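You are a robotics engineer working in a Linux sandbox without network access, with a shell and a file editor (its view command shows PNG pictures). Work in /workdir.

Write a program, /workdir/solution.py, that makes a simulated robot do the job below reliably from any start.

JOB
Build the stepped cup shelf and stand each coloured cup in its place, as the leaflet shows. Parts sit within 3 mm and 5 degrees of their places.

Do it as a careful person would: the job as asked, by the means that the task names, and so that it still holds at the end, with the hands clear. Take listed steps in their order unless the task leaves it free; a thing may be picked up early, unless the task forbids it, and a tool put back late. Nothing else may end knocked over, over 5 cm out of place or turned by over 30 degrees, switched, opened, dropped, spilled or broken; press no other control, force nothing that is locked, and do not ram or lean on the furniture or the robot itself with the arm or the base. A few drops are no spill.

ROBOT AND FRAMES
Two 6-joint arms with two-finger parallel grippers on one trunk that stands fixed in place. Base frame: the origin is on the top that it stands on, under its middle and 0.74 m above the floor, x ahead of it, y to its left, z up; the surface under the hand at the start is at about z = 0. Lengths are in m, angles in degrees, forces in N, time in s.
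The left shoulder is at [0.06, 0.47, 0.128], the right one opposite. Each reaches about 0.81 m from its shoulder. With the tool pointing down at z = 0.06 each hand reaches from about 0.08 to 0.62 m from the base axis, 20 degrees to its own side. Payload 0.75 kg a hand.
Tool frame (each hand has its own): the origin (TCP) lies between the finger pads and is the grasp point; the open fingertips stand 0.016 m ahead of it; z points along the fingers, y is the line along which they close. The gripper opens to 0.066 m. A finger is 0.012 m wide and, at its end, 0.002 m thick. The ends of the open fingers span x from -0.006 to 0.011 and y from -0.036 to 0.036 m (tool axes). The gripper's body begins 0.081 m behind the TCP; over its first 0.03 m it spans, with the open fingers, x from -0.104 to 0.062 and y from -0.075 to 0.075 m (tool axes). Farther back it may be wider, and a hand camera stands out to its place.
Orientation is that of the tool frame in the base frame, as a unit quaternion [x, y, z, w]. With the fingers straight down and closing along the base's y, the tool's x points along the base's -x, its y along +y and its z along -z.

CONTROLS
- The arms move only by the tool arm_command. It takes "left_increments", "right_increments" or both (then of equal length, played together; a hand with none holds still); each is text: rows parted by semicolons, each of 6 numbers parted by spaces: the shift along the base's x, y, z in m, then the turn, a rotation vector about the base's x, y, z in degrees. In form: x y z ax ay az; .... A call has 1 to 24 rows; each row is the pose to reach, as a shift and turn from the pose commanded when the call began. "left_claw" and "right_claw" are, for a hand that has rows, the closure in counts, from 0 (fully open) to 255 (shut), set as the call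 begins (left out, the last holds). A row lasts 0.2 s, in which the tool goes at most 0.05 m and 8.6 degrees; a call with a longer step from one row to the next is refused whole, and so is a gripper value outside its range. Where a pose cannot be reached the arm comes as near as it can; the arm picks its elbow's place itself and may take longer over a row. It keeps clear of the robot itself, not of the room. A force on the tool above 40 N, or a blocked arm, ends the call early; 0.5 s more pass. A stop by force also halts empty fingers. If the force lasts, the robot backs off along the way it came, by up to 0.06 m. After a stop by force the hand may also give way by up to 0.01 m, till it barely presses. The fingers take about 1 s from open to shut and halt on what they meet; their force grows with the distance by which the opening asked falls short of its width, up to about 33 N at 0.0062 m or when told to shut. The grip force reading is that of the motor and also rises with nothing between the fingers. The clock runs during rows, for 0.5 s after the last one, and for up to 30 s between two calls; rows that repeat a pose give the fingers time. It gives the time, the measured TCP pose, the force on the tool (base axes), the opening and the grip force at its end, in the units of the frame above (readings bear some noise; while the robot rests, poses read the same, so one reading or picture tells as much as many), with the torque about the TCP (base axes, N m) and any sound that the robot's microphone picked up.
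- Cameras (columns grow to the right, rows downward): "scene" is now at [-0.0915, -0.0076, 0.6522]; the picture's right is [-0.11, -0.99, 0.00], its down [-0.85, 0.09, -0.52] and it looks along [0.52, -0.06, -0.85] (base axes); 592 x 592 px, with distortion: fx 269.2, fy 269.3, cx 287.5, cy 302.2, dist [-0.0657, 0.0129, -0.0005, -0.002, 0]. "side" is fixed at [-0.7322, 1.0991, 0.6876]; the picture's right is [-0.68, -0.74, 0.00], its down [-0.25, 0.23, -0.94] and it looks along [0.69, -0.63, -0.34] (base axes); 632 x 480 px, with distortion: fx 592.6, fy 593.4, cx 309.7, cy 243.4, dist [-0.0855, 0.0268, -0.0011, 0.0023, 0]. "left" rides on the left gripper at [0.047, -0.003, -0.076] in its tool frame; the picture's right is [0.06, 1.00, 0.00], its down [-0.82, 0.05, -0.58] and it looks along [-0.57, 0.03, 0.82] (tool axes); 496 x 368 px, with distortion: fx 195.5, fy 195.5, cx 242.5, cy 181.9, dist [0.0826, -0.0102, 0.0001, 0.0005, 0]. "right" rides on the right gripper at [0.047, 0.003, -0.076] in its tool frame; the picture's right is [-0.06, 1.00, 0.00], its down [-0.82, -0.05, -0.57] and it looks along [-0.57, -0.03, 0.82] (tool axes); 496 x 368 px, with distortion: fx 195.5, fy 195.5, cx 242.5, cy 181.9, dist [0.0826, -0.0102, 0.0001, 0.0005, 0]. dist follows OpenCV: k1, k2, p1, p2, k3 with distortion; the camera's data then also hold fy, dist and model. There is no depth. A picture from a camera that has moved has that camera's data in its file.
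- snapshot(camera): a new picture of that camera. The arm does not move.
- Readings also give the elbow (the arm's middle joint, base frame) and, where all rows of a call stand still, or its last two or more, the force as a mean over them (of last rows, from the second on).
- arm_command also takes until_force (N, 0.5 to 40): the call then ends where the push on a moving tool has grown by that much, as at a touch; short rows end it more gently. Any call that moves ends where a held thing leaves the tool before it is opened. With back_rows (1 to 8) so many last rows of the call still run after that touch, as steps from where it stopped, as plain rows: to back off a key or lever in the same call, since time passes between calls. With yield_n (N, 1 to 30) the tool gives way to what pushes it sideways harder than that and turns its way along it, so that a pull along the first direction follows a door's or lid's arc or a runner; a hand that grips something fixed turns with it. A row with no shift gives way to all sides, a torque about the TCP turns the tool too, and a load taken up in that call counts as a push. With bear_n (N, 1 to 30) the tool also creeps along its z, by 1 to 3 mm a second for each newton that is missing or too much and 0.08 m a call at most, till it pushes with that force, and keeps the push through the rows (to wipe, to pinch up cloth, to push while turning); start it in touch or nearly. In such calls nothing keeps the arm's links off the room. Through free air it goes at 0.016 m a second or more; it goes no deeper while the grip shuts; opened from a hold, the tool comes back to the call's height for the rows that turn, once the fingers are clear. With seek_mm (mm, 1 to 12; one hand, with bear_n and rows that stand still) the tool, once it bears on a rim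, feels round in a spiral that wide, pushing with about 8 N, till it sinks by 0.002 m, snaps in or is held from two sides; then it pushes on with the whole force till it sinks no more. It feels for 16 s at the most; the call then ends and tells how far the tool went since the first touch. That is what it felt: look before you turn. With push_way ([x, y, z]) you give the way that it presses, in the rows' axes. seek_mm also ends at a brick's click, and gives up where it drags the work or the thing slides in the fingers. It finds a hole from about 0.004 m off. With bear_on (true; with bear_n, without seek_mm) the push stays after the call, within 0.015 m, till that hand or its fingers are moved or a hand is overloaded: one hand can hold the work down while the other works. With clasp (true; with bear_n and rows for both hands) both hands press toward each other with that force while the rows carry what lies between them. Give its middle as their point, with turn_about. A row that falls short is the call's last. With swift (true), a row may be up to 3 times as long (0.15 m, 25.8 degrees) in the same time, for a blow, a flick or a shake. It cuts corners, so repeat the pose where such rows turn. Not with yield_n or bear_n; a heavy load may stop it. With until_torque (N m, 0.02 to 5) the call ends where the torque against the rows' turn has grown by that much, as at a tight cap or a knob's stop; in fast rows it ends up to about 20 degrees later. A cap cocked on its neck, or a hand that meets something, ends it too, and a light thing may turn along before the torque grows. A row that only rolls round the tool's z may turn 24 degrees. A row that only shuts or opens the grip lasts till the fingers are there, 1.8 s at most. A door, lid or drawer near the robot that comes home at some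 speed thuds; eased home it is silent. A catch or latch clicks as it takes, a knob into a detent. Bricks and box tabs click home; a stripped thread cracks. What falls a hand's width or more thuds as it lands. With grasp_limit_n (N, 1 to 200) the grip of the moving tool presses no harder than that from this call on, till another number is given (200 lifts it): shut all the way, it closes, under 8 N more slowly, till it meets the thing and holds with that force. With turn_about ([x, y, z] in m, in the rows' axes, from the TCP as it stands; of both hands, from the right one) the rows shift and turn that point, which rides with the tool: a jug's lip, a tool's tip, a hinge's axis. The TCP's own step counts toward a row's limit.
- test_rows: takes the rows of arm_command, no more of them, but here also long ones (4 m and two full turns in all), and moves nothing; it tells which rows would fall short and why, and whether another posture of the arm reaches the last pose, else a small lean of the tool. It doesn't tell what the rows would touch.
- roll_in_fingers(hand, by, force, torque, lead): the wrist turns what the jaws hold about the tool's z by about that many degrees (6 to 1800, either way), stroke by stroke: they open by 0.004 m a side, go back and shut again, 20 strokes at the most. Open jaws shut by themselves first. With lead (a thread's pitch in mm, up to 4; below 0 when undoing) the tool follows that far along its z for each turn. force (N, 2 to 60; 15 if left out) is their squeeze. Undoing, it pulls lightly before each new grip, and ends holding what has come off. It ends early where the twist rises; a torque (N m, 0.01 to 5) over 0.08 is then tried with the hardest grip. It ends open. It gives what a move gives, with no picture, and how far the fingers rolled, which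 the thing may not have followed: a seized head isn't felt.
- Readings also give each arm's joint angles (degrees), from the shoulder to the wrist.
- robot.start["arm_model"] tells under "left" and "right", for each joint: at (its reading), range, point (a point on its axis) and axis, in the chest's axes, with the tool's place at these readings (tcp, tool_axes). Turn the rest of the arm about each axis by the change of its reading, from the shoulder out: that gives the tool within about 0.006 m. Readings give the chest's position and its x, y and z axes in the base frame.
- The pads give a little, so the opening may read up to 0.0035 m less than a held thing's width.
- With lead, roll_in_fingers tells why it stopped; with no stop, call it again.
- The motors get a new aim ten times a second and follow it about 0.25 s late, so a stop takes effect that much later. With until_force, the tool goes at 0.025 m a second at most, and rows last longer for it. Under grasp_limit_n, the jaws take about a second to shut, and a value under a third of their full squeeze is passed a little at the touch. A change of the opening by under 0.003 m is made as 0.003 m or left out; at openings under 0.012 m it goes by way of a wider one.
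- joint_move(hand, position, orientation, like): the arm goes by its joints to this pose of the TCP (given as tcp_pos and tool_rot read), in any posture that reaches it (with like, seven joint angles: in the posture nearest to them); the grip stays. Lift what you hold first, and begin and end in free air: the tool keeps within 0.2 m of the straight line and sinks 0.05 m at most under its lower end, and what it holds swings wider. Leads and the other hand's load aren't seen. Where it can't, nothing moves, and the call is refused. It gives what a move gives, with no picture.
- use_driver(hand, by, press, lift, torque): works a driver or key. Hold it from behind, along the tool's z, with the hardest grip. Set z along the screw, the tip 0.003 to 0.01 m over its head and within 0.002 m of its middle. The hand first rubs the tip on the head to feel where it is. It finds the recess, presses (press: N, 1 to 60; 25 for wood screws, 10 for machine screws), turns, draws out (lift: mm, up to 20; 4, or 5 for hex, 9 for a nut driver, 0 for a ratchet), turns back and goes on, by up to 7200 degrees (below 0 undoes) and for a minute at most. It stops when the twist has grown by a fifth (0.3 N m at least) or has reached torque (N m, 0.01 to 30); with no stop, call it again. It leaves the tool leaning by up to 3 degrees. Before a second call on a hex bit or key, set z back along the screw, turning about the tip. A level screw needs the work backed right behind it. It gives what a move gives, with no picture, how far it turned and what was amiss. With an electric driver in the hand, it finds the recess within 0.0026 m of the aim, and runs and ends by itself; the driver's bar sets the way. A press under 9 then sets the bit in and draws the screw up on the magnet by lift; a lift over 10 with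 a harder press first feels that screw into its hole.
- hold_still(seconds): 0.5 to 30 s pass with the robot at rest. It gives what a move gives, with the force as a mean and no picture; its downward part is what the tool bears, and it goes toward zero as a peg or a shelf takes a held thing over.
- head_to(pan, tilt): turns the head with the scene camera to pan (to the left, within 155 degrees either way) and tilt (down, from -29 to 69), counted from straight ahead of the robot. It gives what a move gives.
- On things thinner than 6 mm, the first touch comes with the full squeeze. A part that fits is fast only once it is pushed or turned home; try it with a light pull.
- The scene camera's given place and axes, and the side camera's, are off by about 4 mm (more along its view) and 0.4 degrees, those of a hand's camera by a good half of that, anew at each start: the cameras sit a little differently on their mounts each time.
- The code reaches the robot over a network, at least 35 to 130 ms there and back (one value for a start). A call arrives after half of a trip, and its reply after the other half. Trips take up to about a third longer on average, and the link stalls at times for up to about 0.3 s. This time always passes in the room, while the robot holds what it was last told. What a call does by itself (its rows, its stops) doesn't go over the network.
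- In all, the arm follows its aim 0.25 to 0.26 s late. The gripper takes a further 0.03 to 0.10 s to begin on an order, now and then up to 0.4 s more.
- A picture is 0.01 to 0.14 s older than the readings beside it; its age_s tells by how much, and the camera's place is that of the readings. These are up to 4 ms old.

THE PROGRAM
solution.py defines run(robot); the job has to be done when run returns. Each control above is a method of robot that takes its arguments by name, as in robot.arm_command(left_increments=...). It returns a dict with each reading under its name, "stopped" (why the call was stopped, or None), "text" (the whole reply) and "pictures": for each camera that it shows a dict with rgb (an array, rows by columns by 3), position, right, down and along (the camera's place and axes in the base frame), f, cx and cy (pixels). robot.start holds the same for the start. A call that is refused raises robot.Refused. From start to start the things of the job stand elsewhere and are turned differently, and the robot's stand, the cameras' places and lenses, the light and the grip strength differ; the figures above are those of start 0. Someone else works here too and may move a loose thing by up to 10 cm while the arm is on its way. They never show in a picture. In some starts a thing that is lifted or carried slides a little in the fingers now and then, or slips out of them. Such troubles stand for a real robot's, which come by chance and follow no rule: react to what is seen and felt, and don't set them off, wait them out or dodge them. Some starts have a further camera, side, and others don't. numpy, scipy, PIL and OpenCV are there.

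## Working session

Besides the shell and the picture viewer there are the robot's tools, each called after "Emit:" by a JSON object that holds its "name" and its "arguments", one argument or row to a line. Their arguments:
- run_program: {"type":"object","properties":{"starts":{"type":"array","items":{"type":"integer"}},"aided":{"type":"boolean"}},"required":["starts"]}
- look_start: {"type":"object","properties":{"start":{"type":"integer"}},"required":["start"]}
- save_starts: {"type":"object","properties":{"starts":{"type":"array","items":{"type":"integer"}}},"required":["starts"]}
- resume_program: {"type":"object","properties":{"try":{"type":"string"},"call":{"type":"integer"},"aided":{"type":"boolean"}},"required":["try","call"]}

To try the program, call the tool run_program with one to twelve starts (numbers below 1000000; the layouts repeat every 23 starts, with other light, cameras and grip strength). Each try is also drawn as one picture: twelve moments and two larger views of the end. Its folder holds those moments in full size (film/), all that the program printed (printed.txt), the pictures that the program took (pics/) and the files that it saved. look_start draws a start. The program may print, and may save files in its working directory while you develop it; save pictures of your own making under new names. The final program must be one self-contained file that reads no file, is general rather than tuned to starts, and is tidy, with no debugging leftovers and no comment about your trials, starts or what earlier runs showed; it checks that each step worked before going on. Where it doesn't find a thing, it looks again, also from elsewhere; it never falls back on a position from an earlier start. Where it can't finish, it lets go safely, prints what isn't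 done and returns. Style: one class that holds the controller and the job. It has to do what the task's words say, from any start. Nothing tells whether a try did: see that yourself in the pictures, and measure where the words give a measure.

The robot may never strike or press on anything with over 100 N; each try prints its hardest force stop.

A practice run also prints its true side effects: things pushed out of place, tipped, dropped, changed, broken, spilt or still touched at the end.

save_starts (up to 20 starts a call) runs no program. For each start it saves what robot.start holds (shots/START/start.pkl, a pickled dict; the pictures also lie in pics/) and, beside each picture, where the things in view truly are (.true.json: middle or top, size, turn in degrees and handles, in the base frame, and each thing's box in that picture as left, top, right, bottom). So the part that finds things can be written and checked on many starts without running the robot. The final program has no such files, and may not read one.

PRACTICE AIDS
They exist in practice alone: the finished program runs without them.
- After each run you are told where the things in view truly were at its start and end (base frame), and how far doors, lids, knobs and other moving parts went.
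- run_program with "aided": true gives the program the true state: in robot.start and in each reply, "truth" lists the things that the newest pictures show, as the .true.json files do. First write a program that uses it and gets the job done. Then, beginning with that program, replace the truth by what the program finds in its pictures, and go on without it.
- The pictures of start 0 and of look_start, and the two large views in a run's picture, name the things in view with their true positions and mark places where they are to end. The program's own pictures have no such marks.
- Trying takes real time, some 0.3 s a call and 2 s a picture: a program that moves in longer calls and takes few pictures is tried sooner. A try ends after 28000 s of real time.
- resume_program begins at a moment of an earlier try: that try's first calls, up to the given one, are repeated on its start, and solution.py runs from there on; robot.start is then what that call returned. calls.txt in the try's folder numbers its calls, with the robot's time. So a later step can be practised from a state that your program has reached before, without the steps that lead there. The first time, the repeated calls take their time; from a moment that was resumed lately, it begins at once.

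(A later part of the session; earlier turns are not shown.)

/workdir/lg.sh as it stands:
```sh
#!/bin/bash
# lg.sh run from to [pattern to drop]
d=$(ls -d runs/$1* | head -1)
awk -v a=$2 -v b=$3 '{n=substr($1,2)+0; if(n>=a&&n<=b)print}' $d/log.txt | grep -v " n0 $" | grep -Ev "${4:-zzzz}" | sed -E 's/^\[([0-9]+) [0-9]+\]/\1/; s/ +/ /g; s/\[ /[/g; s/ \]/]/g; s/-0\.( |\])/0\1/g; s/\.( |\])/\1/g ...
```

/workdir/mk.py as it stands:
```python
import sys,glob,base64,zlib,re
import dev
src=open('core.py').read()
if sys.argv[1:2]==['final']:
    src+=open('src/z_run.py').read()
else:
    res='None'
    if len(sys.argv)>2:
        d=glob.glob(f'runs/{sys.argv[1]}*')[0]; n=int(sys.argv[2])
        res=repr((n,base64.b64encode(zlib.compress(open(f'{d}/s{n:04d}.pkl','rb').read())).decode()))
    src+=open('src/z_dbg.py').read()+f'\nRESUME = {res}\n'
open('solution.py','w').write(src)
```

```bash
cd /workdir && cat t26.py t32.py t29.py rp.py; python3 t26.py 017 2>&1 | tail -30; python3 t29.py 017 2>&1 | tail -20
```

```text
"""offers per placement"""
import sys,glob,re,collections
st=collections.defaultdict(list)
for d in sorted(glob.glob(f'runs/{sys.argv[1]}*')):
    cur=None; row=[]
    for l in open(d+'/log.txt'):
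        m=re.search(r'\[(\d+) \d+\] PUT (\w+) $',l)
        if m: cur=[m.group(2),0,int(m.group(1))]
        elif cur and '  settle' in l: cur[1]+=1
        elif cur and ('claw' in l or 'TROUBLE' in l):
            k=cur[0] if cur[0] in('upright','long','medium','short') else 'cup'
            st[k].append(cur[1]); 
            if cur[1]>(2 if k=='cup' else 1): row.append(f'{cur[0]}@{cur[2]}x{cur[1]}')
            cur=None
    print(d[5:],*row)
for k,v in st.items(): print(k,sorted(collections.Counter(v).items()))
# truth (base frame) of plinth, uprights on it, and a named part, per call
import pickle,sys,glob
from dev import *
d=glob.glob(f'runs/{sys.argv[1]}*')[0]; name=sys.argv[2]; want=list(map(int,sys.argv[3:]))
for n,nm,k,r in pickle.load(open(d+'/calls.pkl','rb')):
    if n in want:
        T=r.get('truth') or []; P=[t for t in T if 'plinth' in t['name']][0]; Pm=pose(*np.array(P['centre'])*1000,rz=P['yaw'])
        f=lambda t:'(%.1f %.1f %.0f y%.0f t%s)'%(*moved(inv(Pm),np.array(t['centre'])*1000),t['yaw'],t['tilt'])
        print(n,P['centre'][:2],P['yaw'],*[f(t) for t in T if name in t['name']],'U',*[f(t) for t in T if 'upright' in t['name'] and abs(moved(inv(Pm),np.array(t['centre'])*1000)[1])<30])
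# cups: measured seat error vs truth (shelf frame)
import re
from rp import *
np.set_printoptions(precision=1,suppress=True,floatmode='fixed')
A=[]
for d in sorted(glob.glob(f'runs/{sys.argv[1]}*')):
    L=open(d+'/log.txt').read().split('\n'); out=[]
    for i,l in enumerate(L):
        m=re.match(r'\[(\d+) \d+\] SITS (blue|red|green|yellow|white) (\w+) \[(.*)\]',l)
        if not m: continue
        n=int(m[1]); est=np.array(m[4].split(),float)
        B,arm,T=load(d[5:],n)
        if not T: continue
        part=min([p for p in B.parts if p.kind==m[2] and p.step is not None],key=lambda p:norm(p.pose[:3,3]-B.tool(arm)[:3,3]))
        # plinth truth averaged with the fine yaw estimate
        P=truepose(T,'plinth')
        c=truepose(T,'cup',part.pose[:3,3])
        if P is None or norm((c-part.pose)[:3,3])>12: continue
        P=pose(*P[:3,3],rz=heading(B.plinth.pose))
        e=moved(inv(P@B.seat(part.step)),c[:3,3]); A.append(np.r_[est[:2],e[:2]])
        out.append(f"{m[2][0]}{arm.name[0].upper()}{'' if m[3]=='True' else '!'} {est[0]:.1f},{est[1]:.1f}/{e[0]:.1f},{e[1]:.1f}")
    print(d[9:],' | '.join(out))
A=np.array(A); print(len(A),'est mean',A[:,:2].mean(0),'sd',A[:,:2].std(0),'true mean',A[:,2:].mean(0),'sd',A[:,2:].std(0),'true-est',(A[:,2:]-A[:,:2]).mean(0),(A[:,2:]-A[:,:2]).std(0))
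from dev import *
SH=None
def pics(run):
    d=glob.glob(f'runs/{run}*')[0]; return [int(f[-8:-4]) for f in sorted(glob.glob(d+'/p[0-9]*.pkl'))]
def load(run,n):
    """builder in the state just before picture n; returns builder, arm (or None), truth"""
    global SH
    d=glob.glob(f'runs/{run}*')[0]; pic,st,T=pickle.load(open(f'{d}/p{n:04d}.pkl','rb'))
    B=ShelfBuilder.__new__(ShelfBuilder); SH=SH or B.make_shapes(); B.shapes=SH; B.__dict__.update(st)
    B.robot=Record(snapshot=lambda camera:{'pictures':{camera:pic}}); B.picture=pic
    p=np.array(pic['position'])*1000
    arm=None if pic['rgb'].shape[0]==592 else min(B.arms,key=lambda a:norm((B.frames(a,a.joints)[-1]@a.mount)[:3,3]-p))
    return B,arm,T
def truepose(T,name,near=None):
    c=[t for t in T or [] if name in t['name']]
    if not c: return None
    t=min(c,key=lambda t:0 if near is None else norm(np.array(t['centre'])*1000-near))
    return pose(*np.array(t['centre'])*1000,rz=t['yaw'])
017_start0 upright@114x4 upright@402x2
017_start1 upright@205x2 upright@324x2 medium@435x2 upright@484x2
017_start10 upright@139x2 long@286x2 upright@321x2 upright@460x2 short@538x3
017_start11 upright@165x2 upright@273x3 medium@388x2 upright@421x2
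017_start3 upright@260x3 short@495x2
017_start4 upright@118x4 upright@293x2 upright@401x2
017_start6 upright@275x2
017_start9 upright@51x4 long@205x16 long@354x5
upright [(1, 42), (2, 12), (3, 2), (4, 3)]
cup [(0, 2), (1, 53)]
long [(0, 1), (1, 6), (2, 1), (5, 1), (16, 1)]
medium [(1, 5), (2, 2)]
short [(1, 5), (2, 1), (3, 1)]
start0 bL! 1.8,0.3/2.4,0.2 | bL -1.3,0.4/-0.8,-0.2 | gL 0.9,-0.3/1.3,-0.8 | yL -0.7,-1.1/-0.3,-1.6 | rL 0.8,1.1/1.5,0.3 | wL -1.0,0.2/-0.3,-1.1
Traceback (most recent call last):
  File "/workdir/t29.py", line 12, in <module>
    B,arm,T=load(d[5:],n)
            ~~~~^^^^^^^^^
  File "/workdir/rp.py", line 8, in load
    d=glob.glob(f'runs/{run}*')[0]; pic,st,T=pickle.load(open(f'{d}/p{n:04d}.pkl','rb'))
                                                         ~~~~^^^^^^^^^^^^^^^^^^^^^^^^^^
FileNotFoundError: [Errno 2] No such file or directory: 'runs/017_start10/p0239.pkl'
```

```bash
cd /workdir && grep -n "=====\|TROUBLE" runs/017_start9/log.txt | cut -c1-120 | head -60
```

```text
15:[6 20] ===== calibrate right cpu 11
34:[14 49] ===== calibrate left cpu 12
55:[24 77] ===== slide_plinth cpu 13
72:[39 113] ===== slide_plinth cpu 15
73:[39 113] ===== make_room cpu 15
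74:[42 113] ===== build_in 0 cpu 18
142:[83 170] ===== build_in 1 cpu 22
178:[110 213] ===== build_in 2 cpu 25
211:[133 250] ===== build_in 3 cpu 26
227:[144 274] TROUBLE the shelf is not where it was
249:[161 317] ===== build_in 4 cpu 29
264:[172 344] TROUBLE the shelf is not where it was
286:[192 388] ===== build_in 5 cpu 33
422:[335 577] TROUBLE the long part does not go home
436:[343 595] ===== build_in 5 cpu 41
492:[397 682] TROUBLE the right hand does not get to its place
499:[401 690] TROUBLE in recover the shelf is not where it was
509:[414 731] TROUBLE in recover the shelf is not where it was
520:[425 753] TROUBLE in recover the shelf is not where it was
531:[436 776] TROUBLE in recover the shelf is not where it was
542:[447 798] TROUBLE in recover the shelf is not where it was
553:[458 820] TROUBLE in recover the shelf is not where it was
564:[469 843] TROUBLE in recover the shelf is not where it was
575:[480 865] TROUBLE in recover the shelf is not where it was
586:[491 887] TROUBLE in recover the shelf is not where it was
597:[502 910] TROUBLE in recover the shelf is not where it was
```

```bash
cd /workdir && ./lg.sh 017_start9 1 250 | head -210 | cut -c1-140; du -sh runs; df -h /workdir | tail -1
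```

```text
3 travel left [280 480 300] room 160
5 travel right [280 -480 300] room 160
6 locate leaflet True [(0.48, 0.81), (0.44, 0.81)] [503.6 -101 3.8]
6 locate plinth True [(0.89, 0.63)] [297.7 -37.8 11.1]
6 locate long True [(0.81, 0.63), (0.7, 0.28)] [366.8 -391.1 11.4]
6 locate upright True [(0.68, 0.44)] [435.4 166 42.8]
6 locate medium True [(0.81, 0.52), (0.8, 0.52)] [421 -531.2 12.8]
6 locate short True [(0.82, 0.49)] [405.3 -293.4 11.8]
6 locate blue True [(0.58, 0.41)] [569.6 311.7 15.3]
6 locate red True [(0.6, 0.42)] [251.9 233.5 15.4]
6 locate green True [(0.65, 0.5)] [176.8 291.2 15.5]
6 locate yellow True [(0.67, 0.42)] [60.4 273.8 15.6]
6 locate white True [(0.64, 0.39), (0.57, 0.45)] [443.5 86.9 15.3]
6 locate white True [(0.57, 0.45)] [330.2 434.5 15.4]
6 ===== calibrate right cpu 11
8 travel right [243.3 -144.1 224.2] room 159
9 fit fingers 1 m0.84 n59 [1.6 0 -0.4 0 0 0]
9 fit plinth 1 m0.53 n158 [-2.3 -9 4.8 -0.5 0.3 -0.2]
9 look right shelf True off [-0.2 0.4 0.4 -0.6 -0.5 0 0 0 0.1 0 0 0] w65.9
9 plinth true-est [2.5 3.4 0 0.8]
10 travel right [267.8 -65.9 160.3] room 115
11 fit fingers 1 m0.82 n59 [1.6 0.1 -0.3 0 0 0]
11 fit plinth 1 m0.63 n240 [0.6 0.6 -4.2 0 0.6 0.3]
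11 look right shelf True off [0 -0.2 0.2 -0.9 0.8 1.2 0.3 0.1 0 0 0.1 0] w65.9
11 plinth true-est [-4.3 3.6 0 1.4]
13 travel right [276.5 -86.1 127] room 78
14 fit fingers 1 m0.83 n59 [1.6 0.1 -0.3 0 0 0]
14 fit plinth 1 m0.63 n195 [-0.4 2 0.5 -0.5 -0.1 -0.2]
14 look right shelf True off [0.2 -0.2 0.3 -1.6 0.7 1.3 0 0.2 0.1 -0.1 -0.1 0] w65.9
14 plinth true-est [-3.7 0.6 0 1.3]
14 fit plinth 1 m0.64 n197 [0.2 0.1 0.2 0 0 0]
14 fit plinth 1 m0.27 n201 [-0.1 -0.1 0.2 0 0 0]
14 measure plinth [(133.2, 14.9, 0.64), (118.8, -0.4, 0.27)]
14 ===== calibrate left cpu 12
16 travel right [280 -480 300] room 75
18 travel left [248.2 66.8 224.9] room 126
19 fit fingers 1 m0.77 n57 [-1.8 -0.9 0.5 0 0 0]
19 fit plinth 1 m0.59 n243 [-0.3 -5.1 1.1 -1.8 -1.5 2.6]
19 fit upright 8 m0.24 n20 [-3.8 -0.2 0 0 0 -0.3]
19 look left shelf True off [-0.6 0.3 -0.1 1.6 -0.4 2.1 -0.1 -0.1 0 0 0 0] w65.9
19 plinth true-est [-2.7 1.3 0 1.3]
20 travel left [292.3 -4.8 161.7] room 113
21 fit fingers 1 m0.83 n57 [-1.8 -1 0.7 0 0 0]
21 fit plinth 1 m0.61 n222 [-0.7 -0.1 1.5 -0.5 -0.2 -0.1]
21 look left shelf True off [-0.8 0.4 0.1 2 -0.9 1.8 0 0.2 0 -0.1 0.1 0] w65.9
21 plinth true-est [-2.9 -0.5 0 1.3]
23 travel left [273.8 2.5 126.2] room 76
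24 fit fingers 1 m0.79 n57 [-1.8 -0.9 0.7 0 0 0]
24 fit plinth 1 m0.46 n562 [-0.9 1.5 0.3 -0.1 -0.3 0]
24 look left shelf True off [-1.1 0.5 -0.1 2.3 -0.8 1.5 0.6 0.1 -0.2 -0.3 0.2 0] w65.9
24 plinth true-est [-2.7 -0.9 0 1.3]
24 fit plinth 1 m0.48 n561 [-0.3 0.1 -0.2 0.2 -0.2 -0.1]
24 fit plinth 1 m0.47 n564 [0.3 -0.1 -0.2 -0.2 0.2 0]
24 measure plinth [(296.0, 30.1, 0.48), (284.4, 17.0, 0.47)]
24 ===== slide_plinth cpu 13
26 travel left [339.2 95 68.5] room 10
27 fit plinth 1 m0.29 n294 [-0.2 0.1 -0.9 0 0.3 0]
27 fit upright 8 m0.49 n111 [-5 1.7 -0.4 -0.3 -0.1 -1.3]
27 look left shelf True off [-1 0.6 -0.2 2.2 -0.7 1.7 0.6 -0.1 -0.1 -0.4 0.2 0] w65.9
27 plinth true-est [-2.8 -1.1 0 1.4]
28 claw (19.5,) w19.5 f 0.0
29 settle 1 [0.7 -0.9]
30 follow 1 miss [0.7 -1.5] F [-0.5 1.6 3.5]
31 claw (0,) w13.4 f 29.6
32 follow 12 miss [5.3 -0.6] F [4.4 -6.9 -3.7]
34 claw (17,) w17.4 f 0.1
34 RECOVER
35 follow 1 miss [1.2 -1.7] F [0.6 0.5 -3]
36 claw (66,) w65.5 f 0.0
38 travel left [158.7 142.7 225] room 41
39 fit plinth 1 m0.68 n276 [0.7 2.1 0.7 0 0 0.7]
39 ===== slide_plinth cpu 15
39 ===== make_room cpu 15
42 ===== build_in 0 cpu 18
42 PICK upright left lean 10 ease 0.59 cost 0.22 [345.7 163.2 42]
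44 travel left [345.4 164.1 108.3] room 18
45 fit plinth 1 m0.03 n191 [0.2 1.1 -0.3 0.1 -0.1 -0.1]
45 fit upright 8 m0.49 n575 [1.8 0.6 -1.3 0.4 0.5 -0.1]
45 look left shelf False off [-1 0.4 0 2.2 -0.8 1.6 0.6 -0.1 0 -0.4 0.2 0] w65.5
45 plinth true-est [-1.2 1.5 0 1.3]
45 fit upright 1 m0.48 n133 [0.1 0 -0.1 0.1 -0.1 0.2]
48 settle 3 [0.4 -0.9]
49 follow 1 miss [0.7 -0.8] F [0.2 -0.5 2.1]
50 claw (0, 200) w56.9 f 29.5
51 follow 1 miss [1.3 -0.2] F [0.7 -1 -2.5]
51 PUT upright 
53 travel left [184.5 159.5 105.2] room 28
54 fit upright 1 m0.33 n194 [-0.3 0 -0.1 0.3 1.1 0]
54 fit upright 1 m0.34 n193 [-0.3 0 -0.1 0.3 1.1 0.1]
54 fit upright 1 m0.33 n193 [-0.3 0 7.9 0.3 1.2 0.1]
54 fit upright 1 m0.20 n170 [-0.8 0 9.8 -0.2 9.2 0]
54 fit upright 1 m0.18 n178 [-0.7 0.2 11 0.1 2.9 -0.1]
54 fit plinth 1 m0.45 n264 [0.6 -0.9 -0.2 0.1 0 -0.1]
54 fit red 1 m0.64 n30 [1.2 -4.4 0.1 0 0 0]
54 look left shelf True off [-0.9 0.5 -0.1 2 -0.9 1.7 0.4 0.1 -0.2 -0.4 0.3 0] w56.9
54 plinth true-est [-2.5 1.8 0 1.3]
54 held true-est [-3.3 -0.3 0.5] yaw 94/-86.6 tilt 0/1.1
58 settle 4 [0.7 0.1]
59 follow 1 miss [4.5 6] F [-2.3 3.6 18.4]
61 fit upright 1 m0.35 n199 [-0.5 0 1 0 3.6 -0.1]
61 fit upright 1 m0.35 n198 [-0.6 0 1 -0.1 3.6 -0.1]
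61 fit upright 1 m0.36 n197 [-0.5 0 8.9 0 3.6 -0.1]
61 fit upright 1 m0.19 n186 [-2.3 0.1 -1.7 0.1 7.1 0.1]
61 fit upright 1 m0.17 n181 [-1.4 0.1 8 0.1 1.6 0]
61 fit plinth 1 m0.48 n261 [0.1 -0.5 -0.1 0 0 0.1]
61 fit red 1 m0.62 n23 [0.1 -0.1 0.1 0 0 0]
61 look left shelf True off [-0.9 0.5 -0.1 2 -0.9 1.7 0.4 0.2 -0.4 -0.4 0.3 0] w56.9
61 plinth true-est [-2.7 2 0 1.2]
61 held true-est [-2.7 -0.4 0.2] yaw 93/-87.5 tilt 3/3.4
63 settle 2 [0.5 -0.5]
64 follow 1 miss [5.2 6.9] F [-1.5 2.8 16.9]
66 fit upright 1 m0.34 n182 [-0.6 0.1 1.1 -0.3 3.4 -0.3]
66 fit upright 1 m0.33 n182 [-0.6 0.2 1.2 -0.5 3.4 -1.1]
66 fit upright 1 m0.34 n180 [-0.6 0.2 9.1 -0.4 3.4 -0.8]
66 fit upright 1 m0.19 n191 [-1.6 0 -0.1 -0.1 5.5 0]
66 fit upright 1 m0.20 n189 [-1.5 0.1 7.8 0 5.6 0]
66 fit plinth 1 m0.47 n265 [0.3 -0.1 0.1 0 0 0.1]
66 look left shelf True off [-0.9 0.5 -0.1 2 -0.9 1.7 0.4 0.2 -0.4 -0.4 0.3 0] w56.9
66 plinth true-est [-2.9 2.1 0 1.2]
66 held true-est [-2.6 -0.7 -0.9] yaw 93/-87.7 tilt 4/3.1
71 settle 5 [0.4 0.3]
72 follow 1 miss [5.8 7.5] F [-1.3 2.8 16.4]
74 fit upright 1 m0.33 n184 [-0.1 0 -0.2 -0.2 3.6 0.1]
74 fit upright 1 m0.34 n180 [-0.2 0 -0.2 -0.2 4 0.2]
74 fit upright 1 m0.33 n183 [-0.1 0 7.8 -0.2 4 0]
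74 fit upright 1 m0.21 n176 [-1.8 -0.1 0.9 -0.4 7.8 0.1]
74 fit upright 1 m0.21 n177 [-1.7 0 8.8 -0.3 7.8 0.1]
74 fit plinth 1 m0.44 n267 [0 -0.1 0.1 0 0 0.1]
74 look left shelf True off [-0.9 0.5 0 2 -0.9 1.7 0.5 0.2 -0.3 -0.4 0.3 0] w56.9
74 plinth true-est [-2.9 2.2 0 1.1]
74 held true-est [-2.7 0 -0.1] yaw 94/-86.9 tilt 5/3.2
78 settle 4 [0.6 0.2]
79 follow 1 miss [0.7 -0.7] F [-1.2 -1.1 2.7]
80 follow 1 miss [0.9 1.7] F [0 4.7 12.7]
81 claw (66,) w65.9 f 0.0
82 follow 1 miss [2.6 1.3] F [0.7 0.2 -3.5]
83 fit plinth 1 m0.49 n336 [-0.2 0.4 0.2 0 0 0]
83 look left shelf True off [-1 0.5 0 2 -0.9 1.6 0.5 0.1 -0.1 -0.4 0.3 0] w65.9
83 plinth true-est [-2.5 2.3 0 1.1]
83 fit upright 1 m0.34 n149 [0 -0.5 0.1 -0.2 -0.2 0.5]
83 SITS upright True [-0.6 0.2 -0.7 0 0.3]
83 ===== build_in 1 cpu 22
83 PICK upright left lean 10 ease 0.57 cost 0.23 [346.4 215.1 41.1]
86 travel left [346.7 216.5 107.4] room 18
87 fit plinth 2 m0.04 n79 [-0.5 -2 0.9 -0.3 0 0]
87 fit upright 7 m0.47 n549 [0.2 1.5 -0.3 0.1 0.1 -0.1]
87 fit red 1 m0.51 n56 [-0.9 3.5 -0.6 0 -0.1 0]
87 fit green 1 m0.61 n11 [2.8 -0.1 -0.2 0 0 0]
87 fit white 1 m0.26 n9 [2.5 -3 -0.4 0 0 0]
87 look left shelf False off [-1 0.5 0 2 -0.9 1.6 0.5 0.1 -0.1 -0.4 0.3 0] w65.9
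87 plinth true-est [-2.5 2.3 0 1.1]
87 fit upright 1 m0.47 n126 [0.2 0 -0.1 0 -0.1 0.2]
93 settle 6 [0.3 0.1]
94 follow 1 miss [0.7 1.4] F [0.7 -0.4 2]
95 claw (0, 200) w56.9 f 29.8
96 follow 1 miss [0.8 1.6] F [0.4 0.4 -4.4]
96 PUT upright 
98 travel left [188.4 56.7 107.4] room 28
99 fit upright 1 m0.32 n188 [-0.2 0 -0.2 0.2 1.2 0]
99 fit upright 1 m0.30 n191 [-0.2 -0.1 -0.3 0.4 1.4 0.3]
99 fit upright 1 m0.31 n186 [-0.1 0 7.6 0.4 1.4 0.1]
99 fit upright 1 m0.19 n193 [0 0.2 16.8 0 2.6 -0.2]
99 fit upright 1 m0.17 n178 [-1 0.1 10.8 0.2 3.6 -0.2]
99 fit plinth 2 m0.62 n162 [-0.4 0.7 0.1 0 0 0]
99 look left shelf True off [-1 0.5 0.1 2 -1.1 1.4 0.1 0 -0.4 -0.4 0.3 0] w56.9
99 plinth true-est [-2.7 1.7 0 0.8]
99 held true-est [-3.6 0.4 0.8] yaw 93/-87.3 tilt 1/1.4
105 settle 6 [0.8 0]
106 follow 1 miss [1.5 -0.2] F [-0.7 -0.1 2.3]
107 follow 1 miss [1.2 1.3] F [0 1.4 6.4]
108 claw (66,) w65.9 f 0.1
109 follow 1 miss [1.4 0.9] F [1 0 -3.2]
110 fit plinth 2 m0.53 n99 [0 0.1 0 0 0 0]
110 look left shelf True off [-1 0.5 0.1 2 -1.1 1.4 0.1 0 -0.4 -0.4 0.3 0] w65.9
110 plinth true-est [-2.7 1.6 0 0.8]
110 fit upright 1 m0.35 n130 [0.8 -0.3 0 -0.1 -0.7 0]
110 SITS upright True [-0.1 0.2 -1.2 0.1 0.7]
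110 ===== build_in 2 cpu 25
110 PICK upright left lean 20 ease 1.00 cost 0.19 [431.6 163 40.8]
112 travel left [431.8 163.1 107.2] room 18
113 fit upright 6 m0.50 n372 [1.4 -0.7 -0.7 0 0.2 0.2]
113 fit red 1 m0.45 n25 [2.1 -0.5 -0.3 0 -0.1 0]
113 look left shelf False off [-1 0.5 0.1 2 -1.1 1.4 0.1 0 -0.4 -0.4 0.3 0] w65.9
113 plinth true-est [-2.7 1.6 0 0.8]
113 fit upright 1 m0.50 n141 [0 0 -0.1 0 0 0]
116 settle 3 [0.7 1.5]
117 follow 1 miss [0.5 2.9] F [0.2 -0.3 1.9]
118 claw (0, 200) w56.9 f 29.6
119 follow 1 miss [0.9 -1.6] F [0.1 0 -3.2]
119 PUT upright 
121 travel left [197.8 -104.4 108.5] room 28
122 fit upright 1 m0.44 n177 [-0.6 0 0.8 -0.2 0 0]
122 fit upright 1 m0.44 n177 [-0.6 0 0.8 -0.3 0 0]
122 fit upright 1 m0.45 n177 [-0.5 0.1 8.7 -0.3 0 0.1]
122 fit upright 1 m0.44 n179 [-0.5 0.1 16.7 -0.3 0.1 0]
122 fit upright 1 m0.14 n180 [-1 -0.1 -6.9 -0.2 1.8 0]
122 fit plinth 3 m0.56 n141 [-0.3 0.3 0.3 0 0 0]
122 look left shelf True off [-1 0.5 0.2 2.1 -1.1 1.3 0 0 -0.4 -0.4 0.3 0] w56.9
122 plinth true-est [-2.5 1.6 0 0.8]
122 held true-est [-2.9 2.5 -0.3] yaw 94/-86.8 tilt 1/0.2
128 settle 6 [0.8 -1.6]
129 follow 1 miss [0.7 1.2] F [-0.3 0.8 2.5]
130 follow 1 miss [0.7 2.9] F [1.7 1.1 6.8]
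131 claw (66,) w65.9 f 0.1
132 follow 1 miss [1.9 -2.1] F [0.4 -1.4 -3.3]
133 fit plinth 3 m0.45 n66 [0 0.1 0.2 0 0 0]
133 look left shelf True off [-1 0.5 0.2 2 -1.1 1.3 0 0 -0.5 -0.4 0.3 0] w65.9
133 plinth true-est [-2.5 1.6 0 0.7]
133 fit upright 1 m0.41 n165 [1.1 -0.1 -0.6 -0.2 -0.7 0.2]
133 SITS upright True [0.6 0.1 -0.1 0.2 0.5]
2.5G	runs
/dev/vda        252G  4.7G   77G   6% /
```

```bash
cd /workdir && cp -r src src_017 && python3 mk.py && wc -l solution.py
```

```text
1439 solution.py
```

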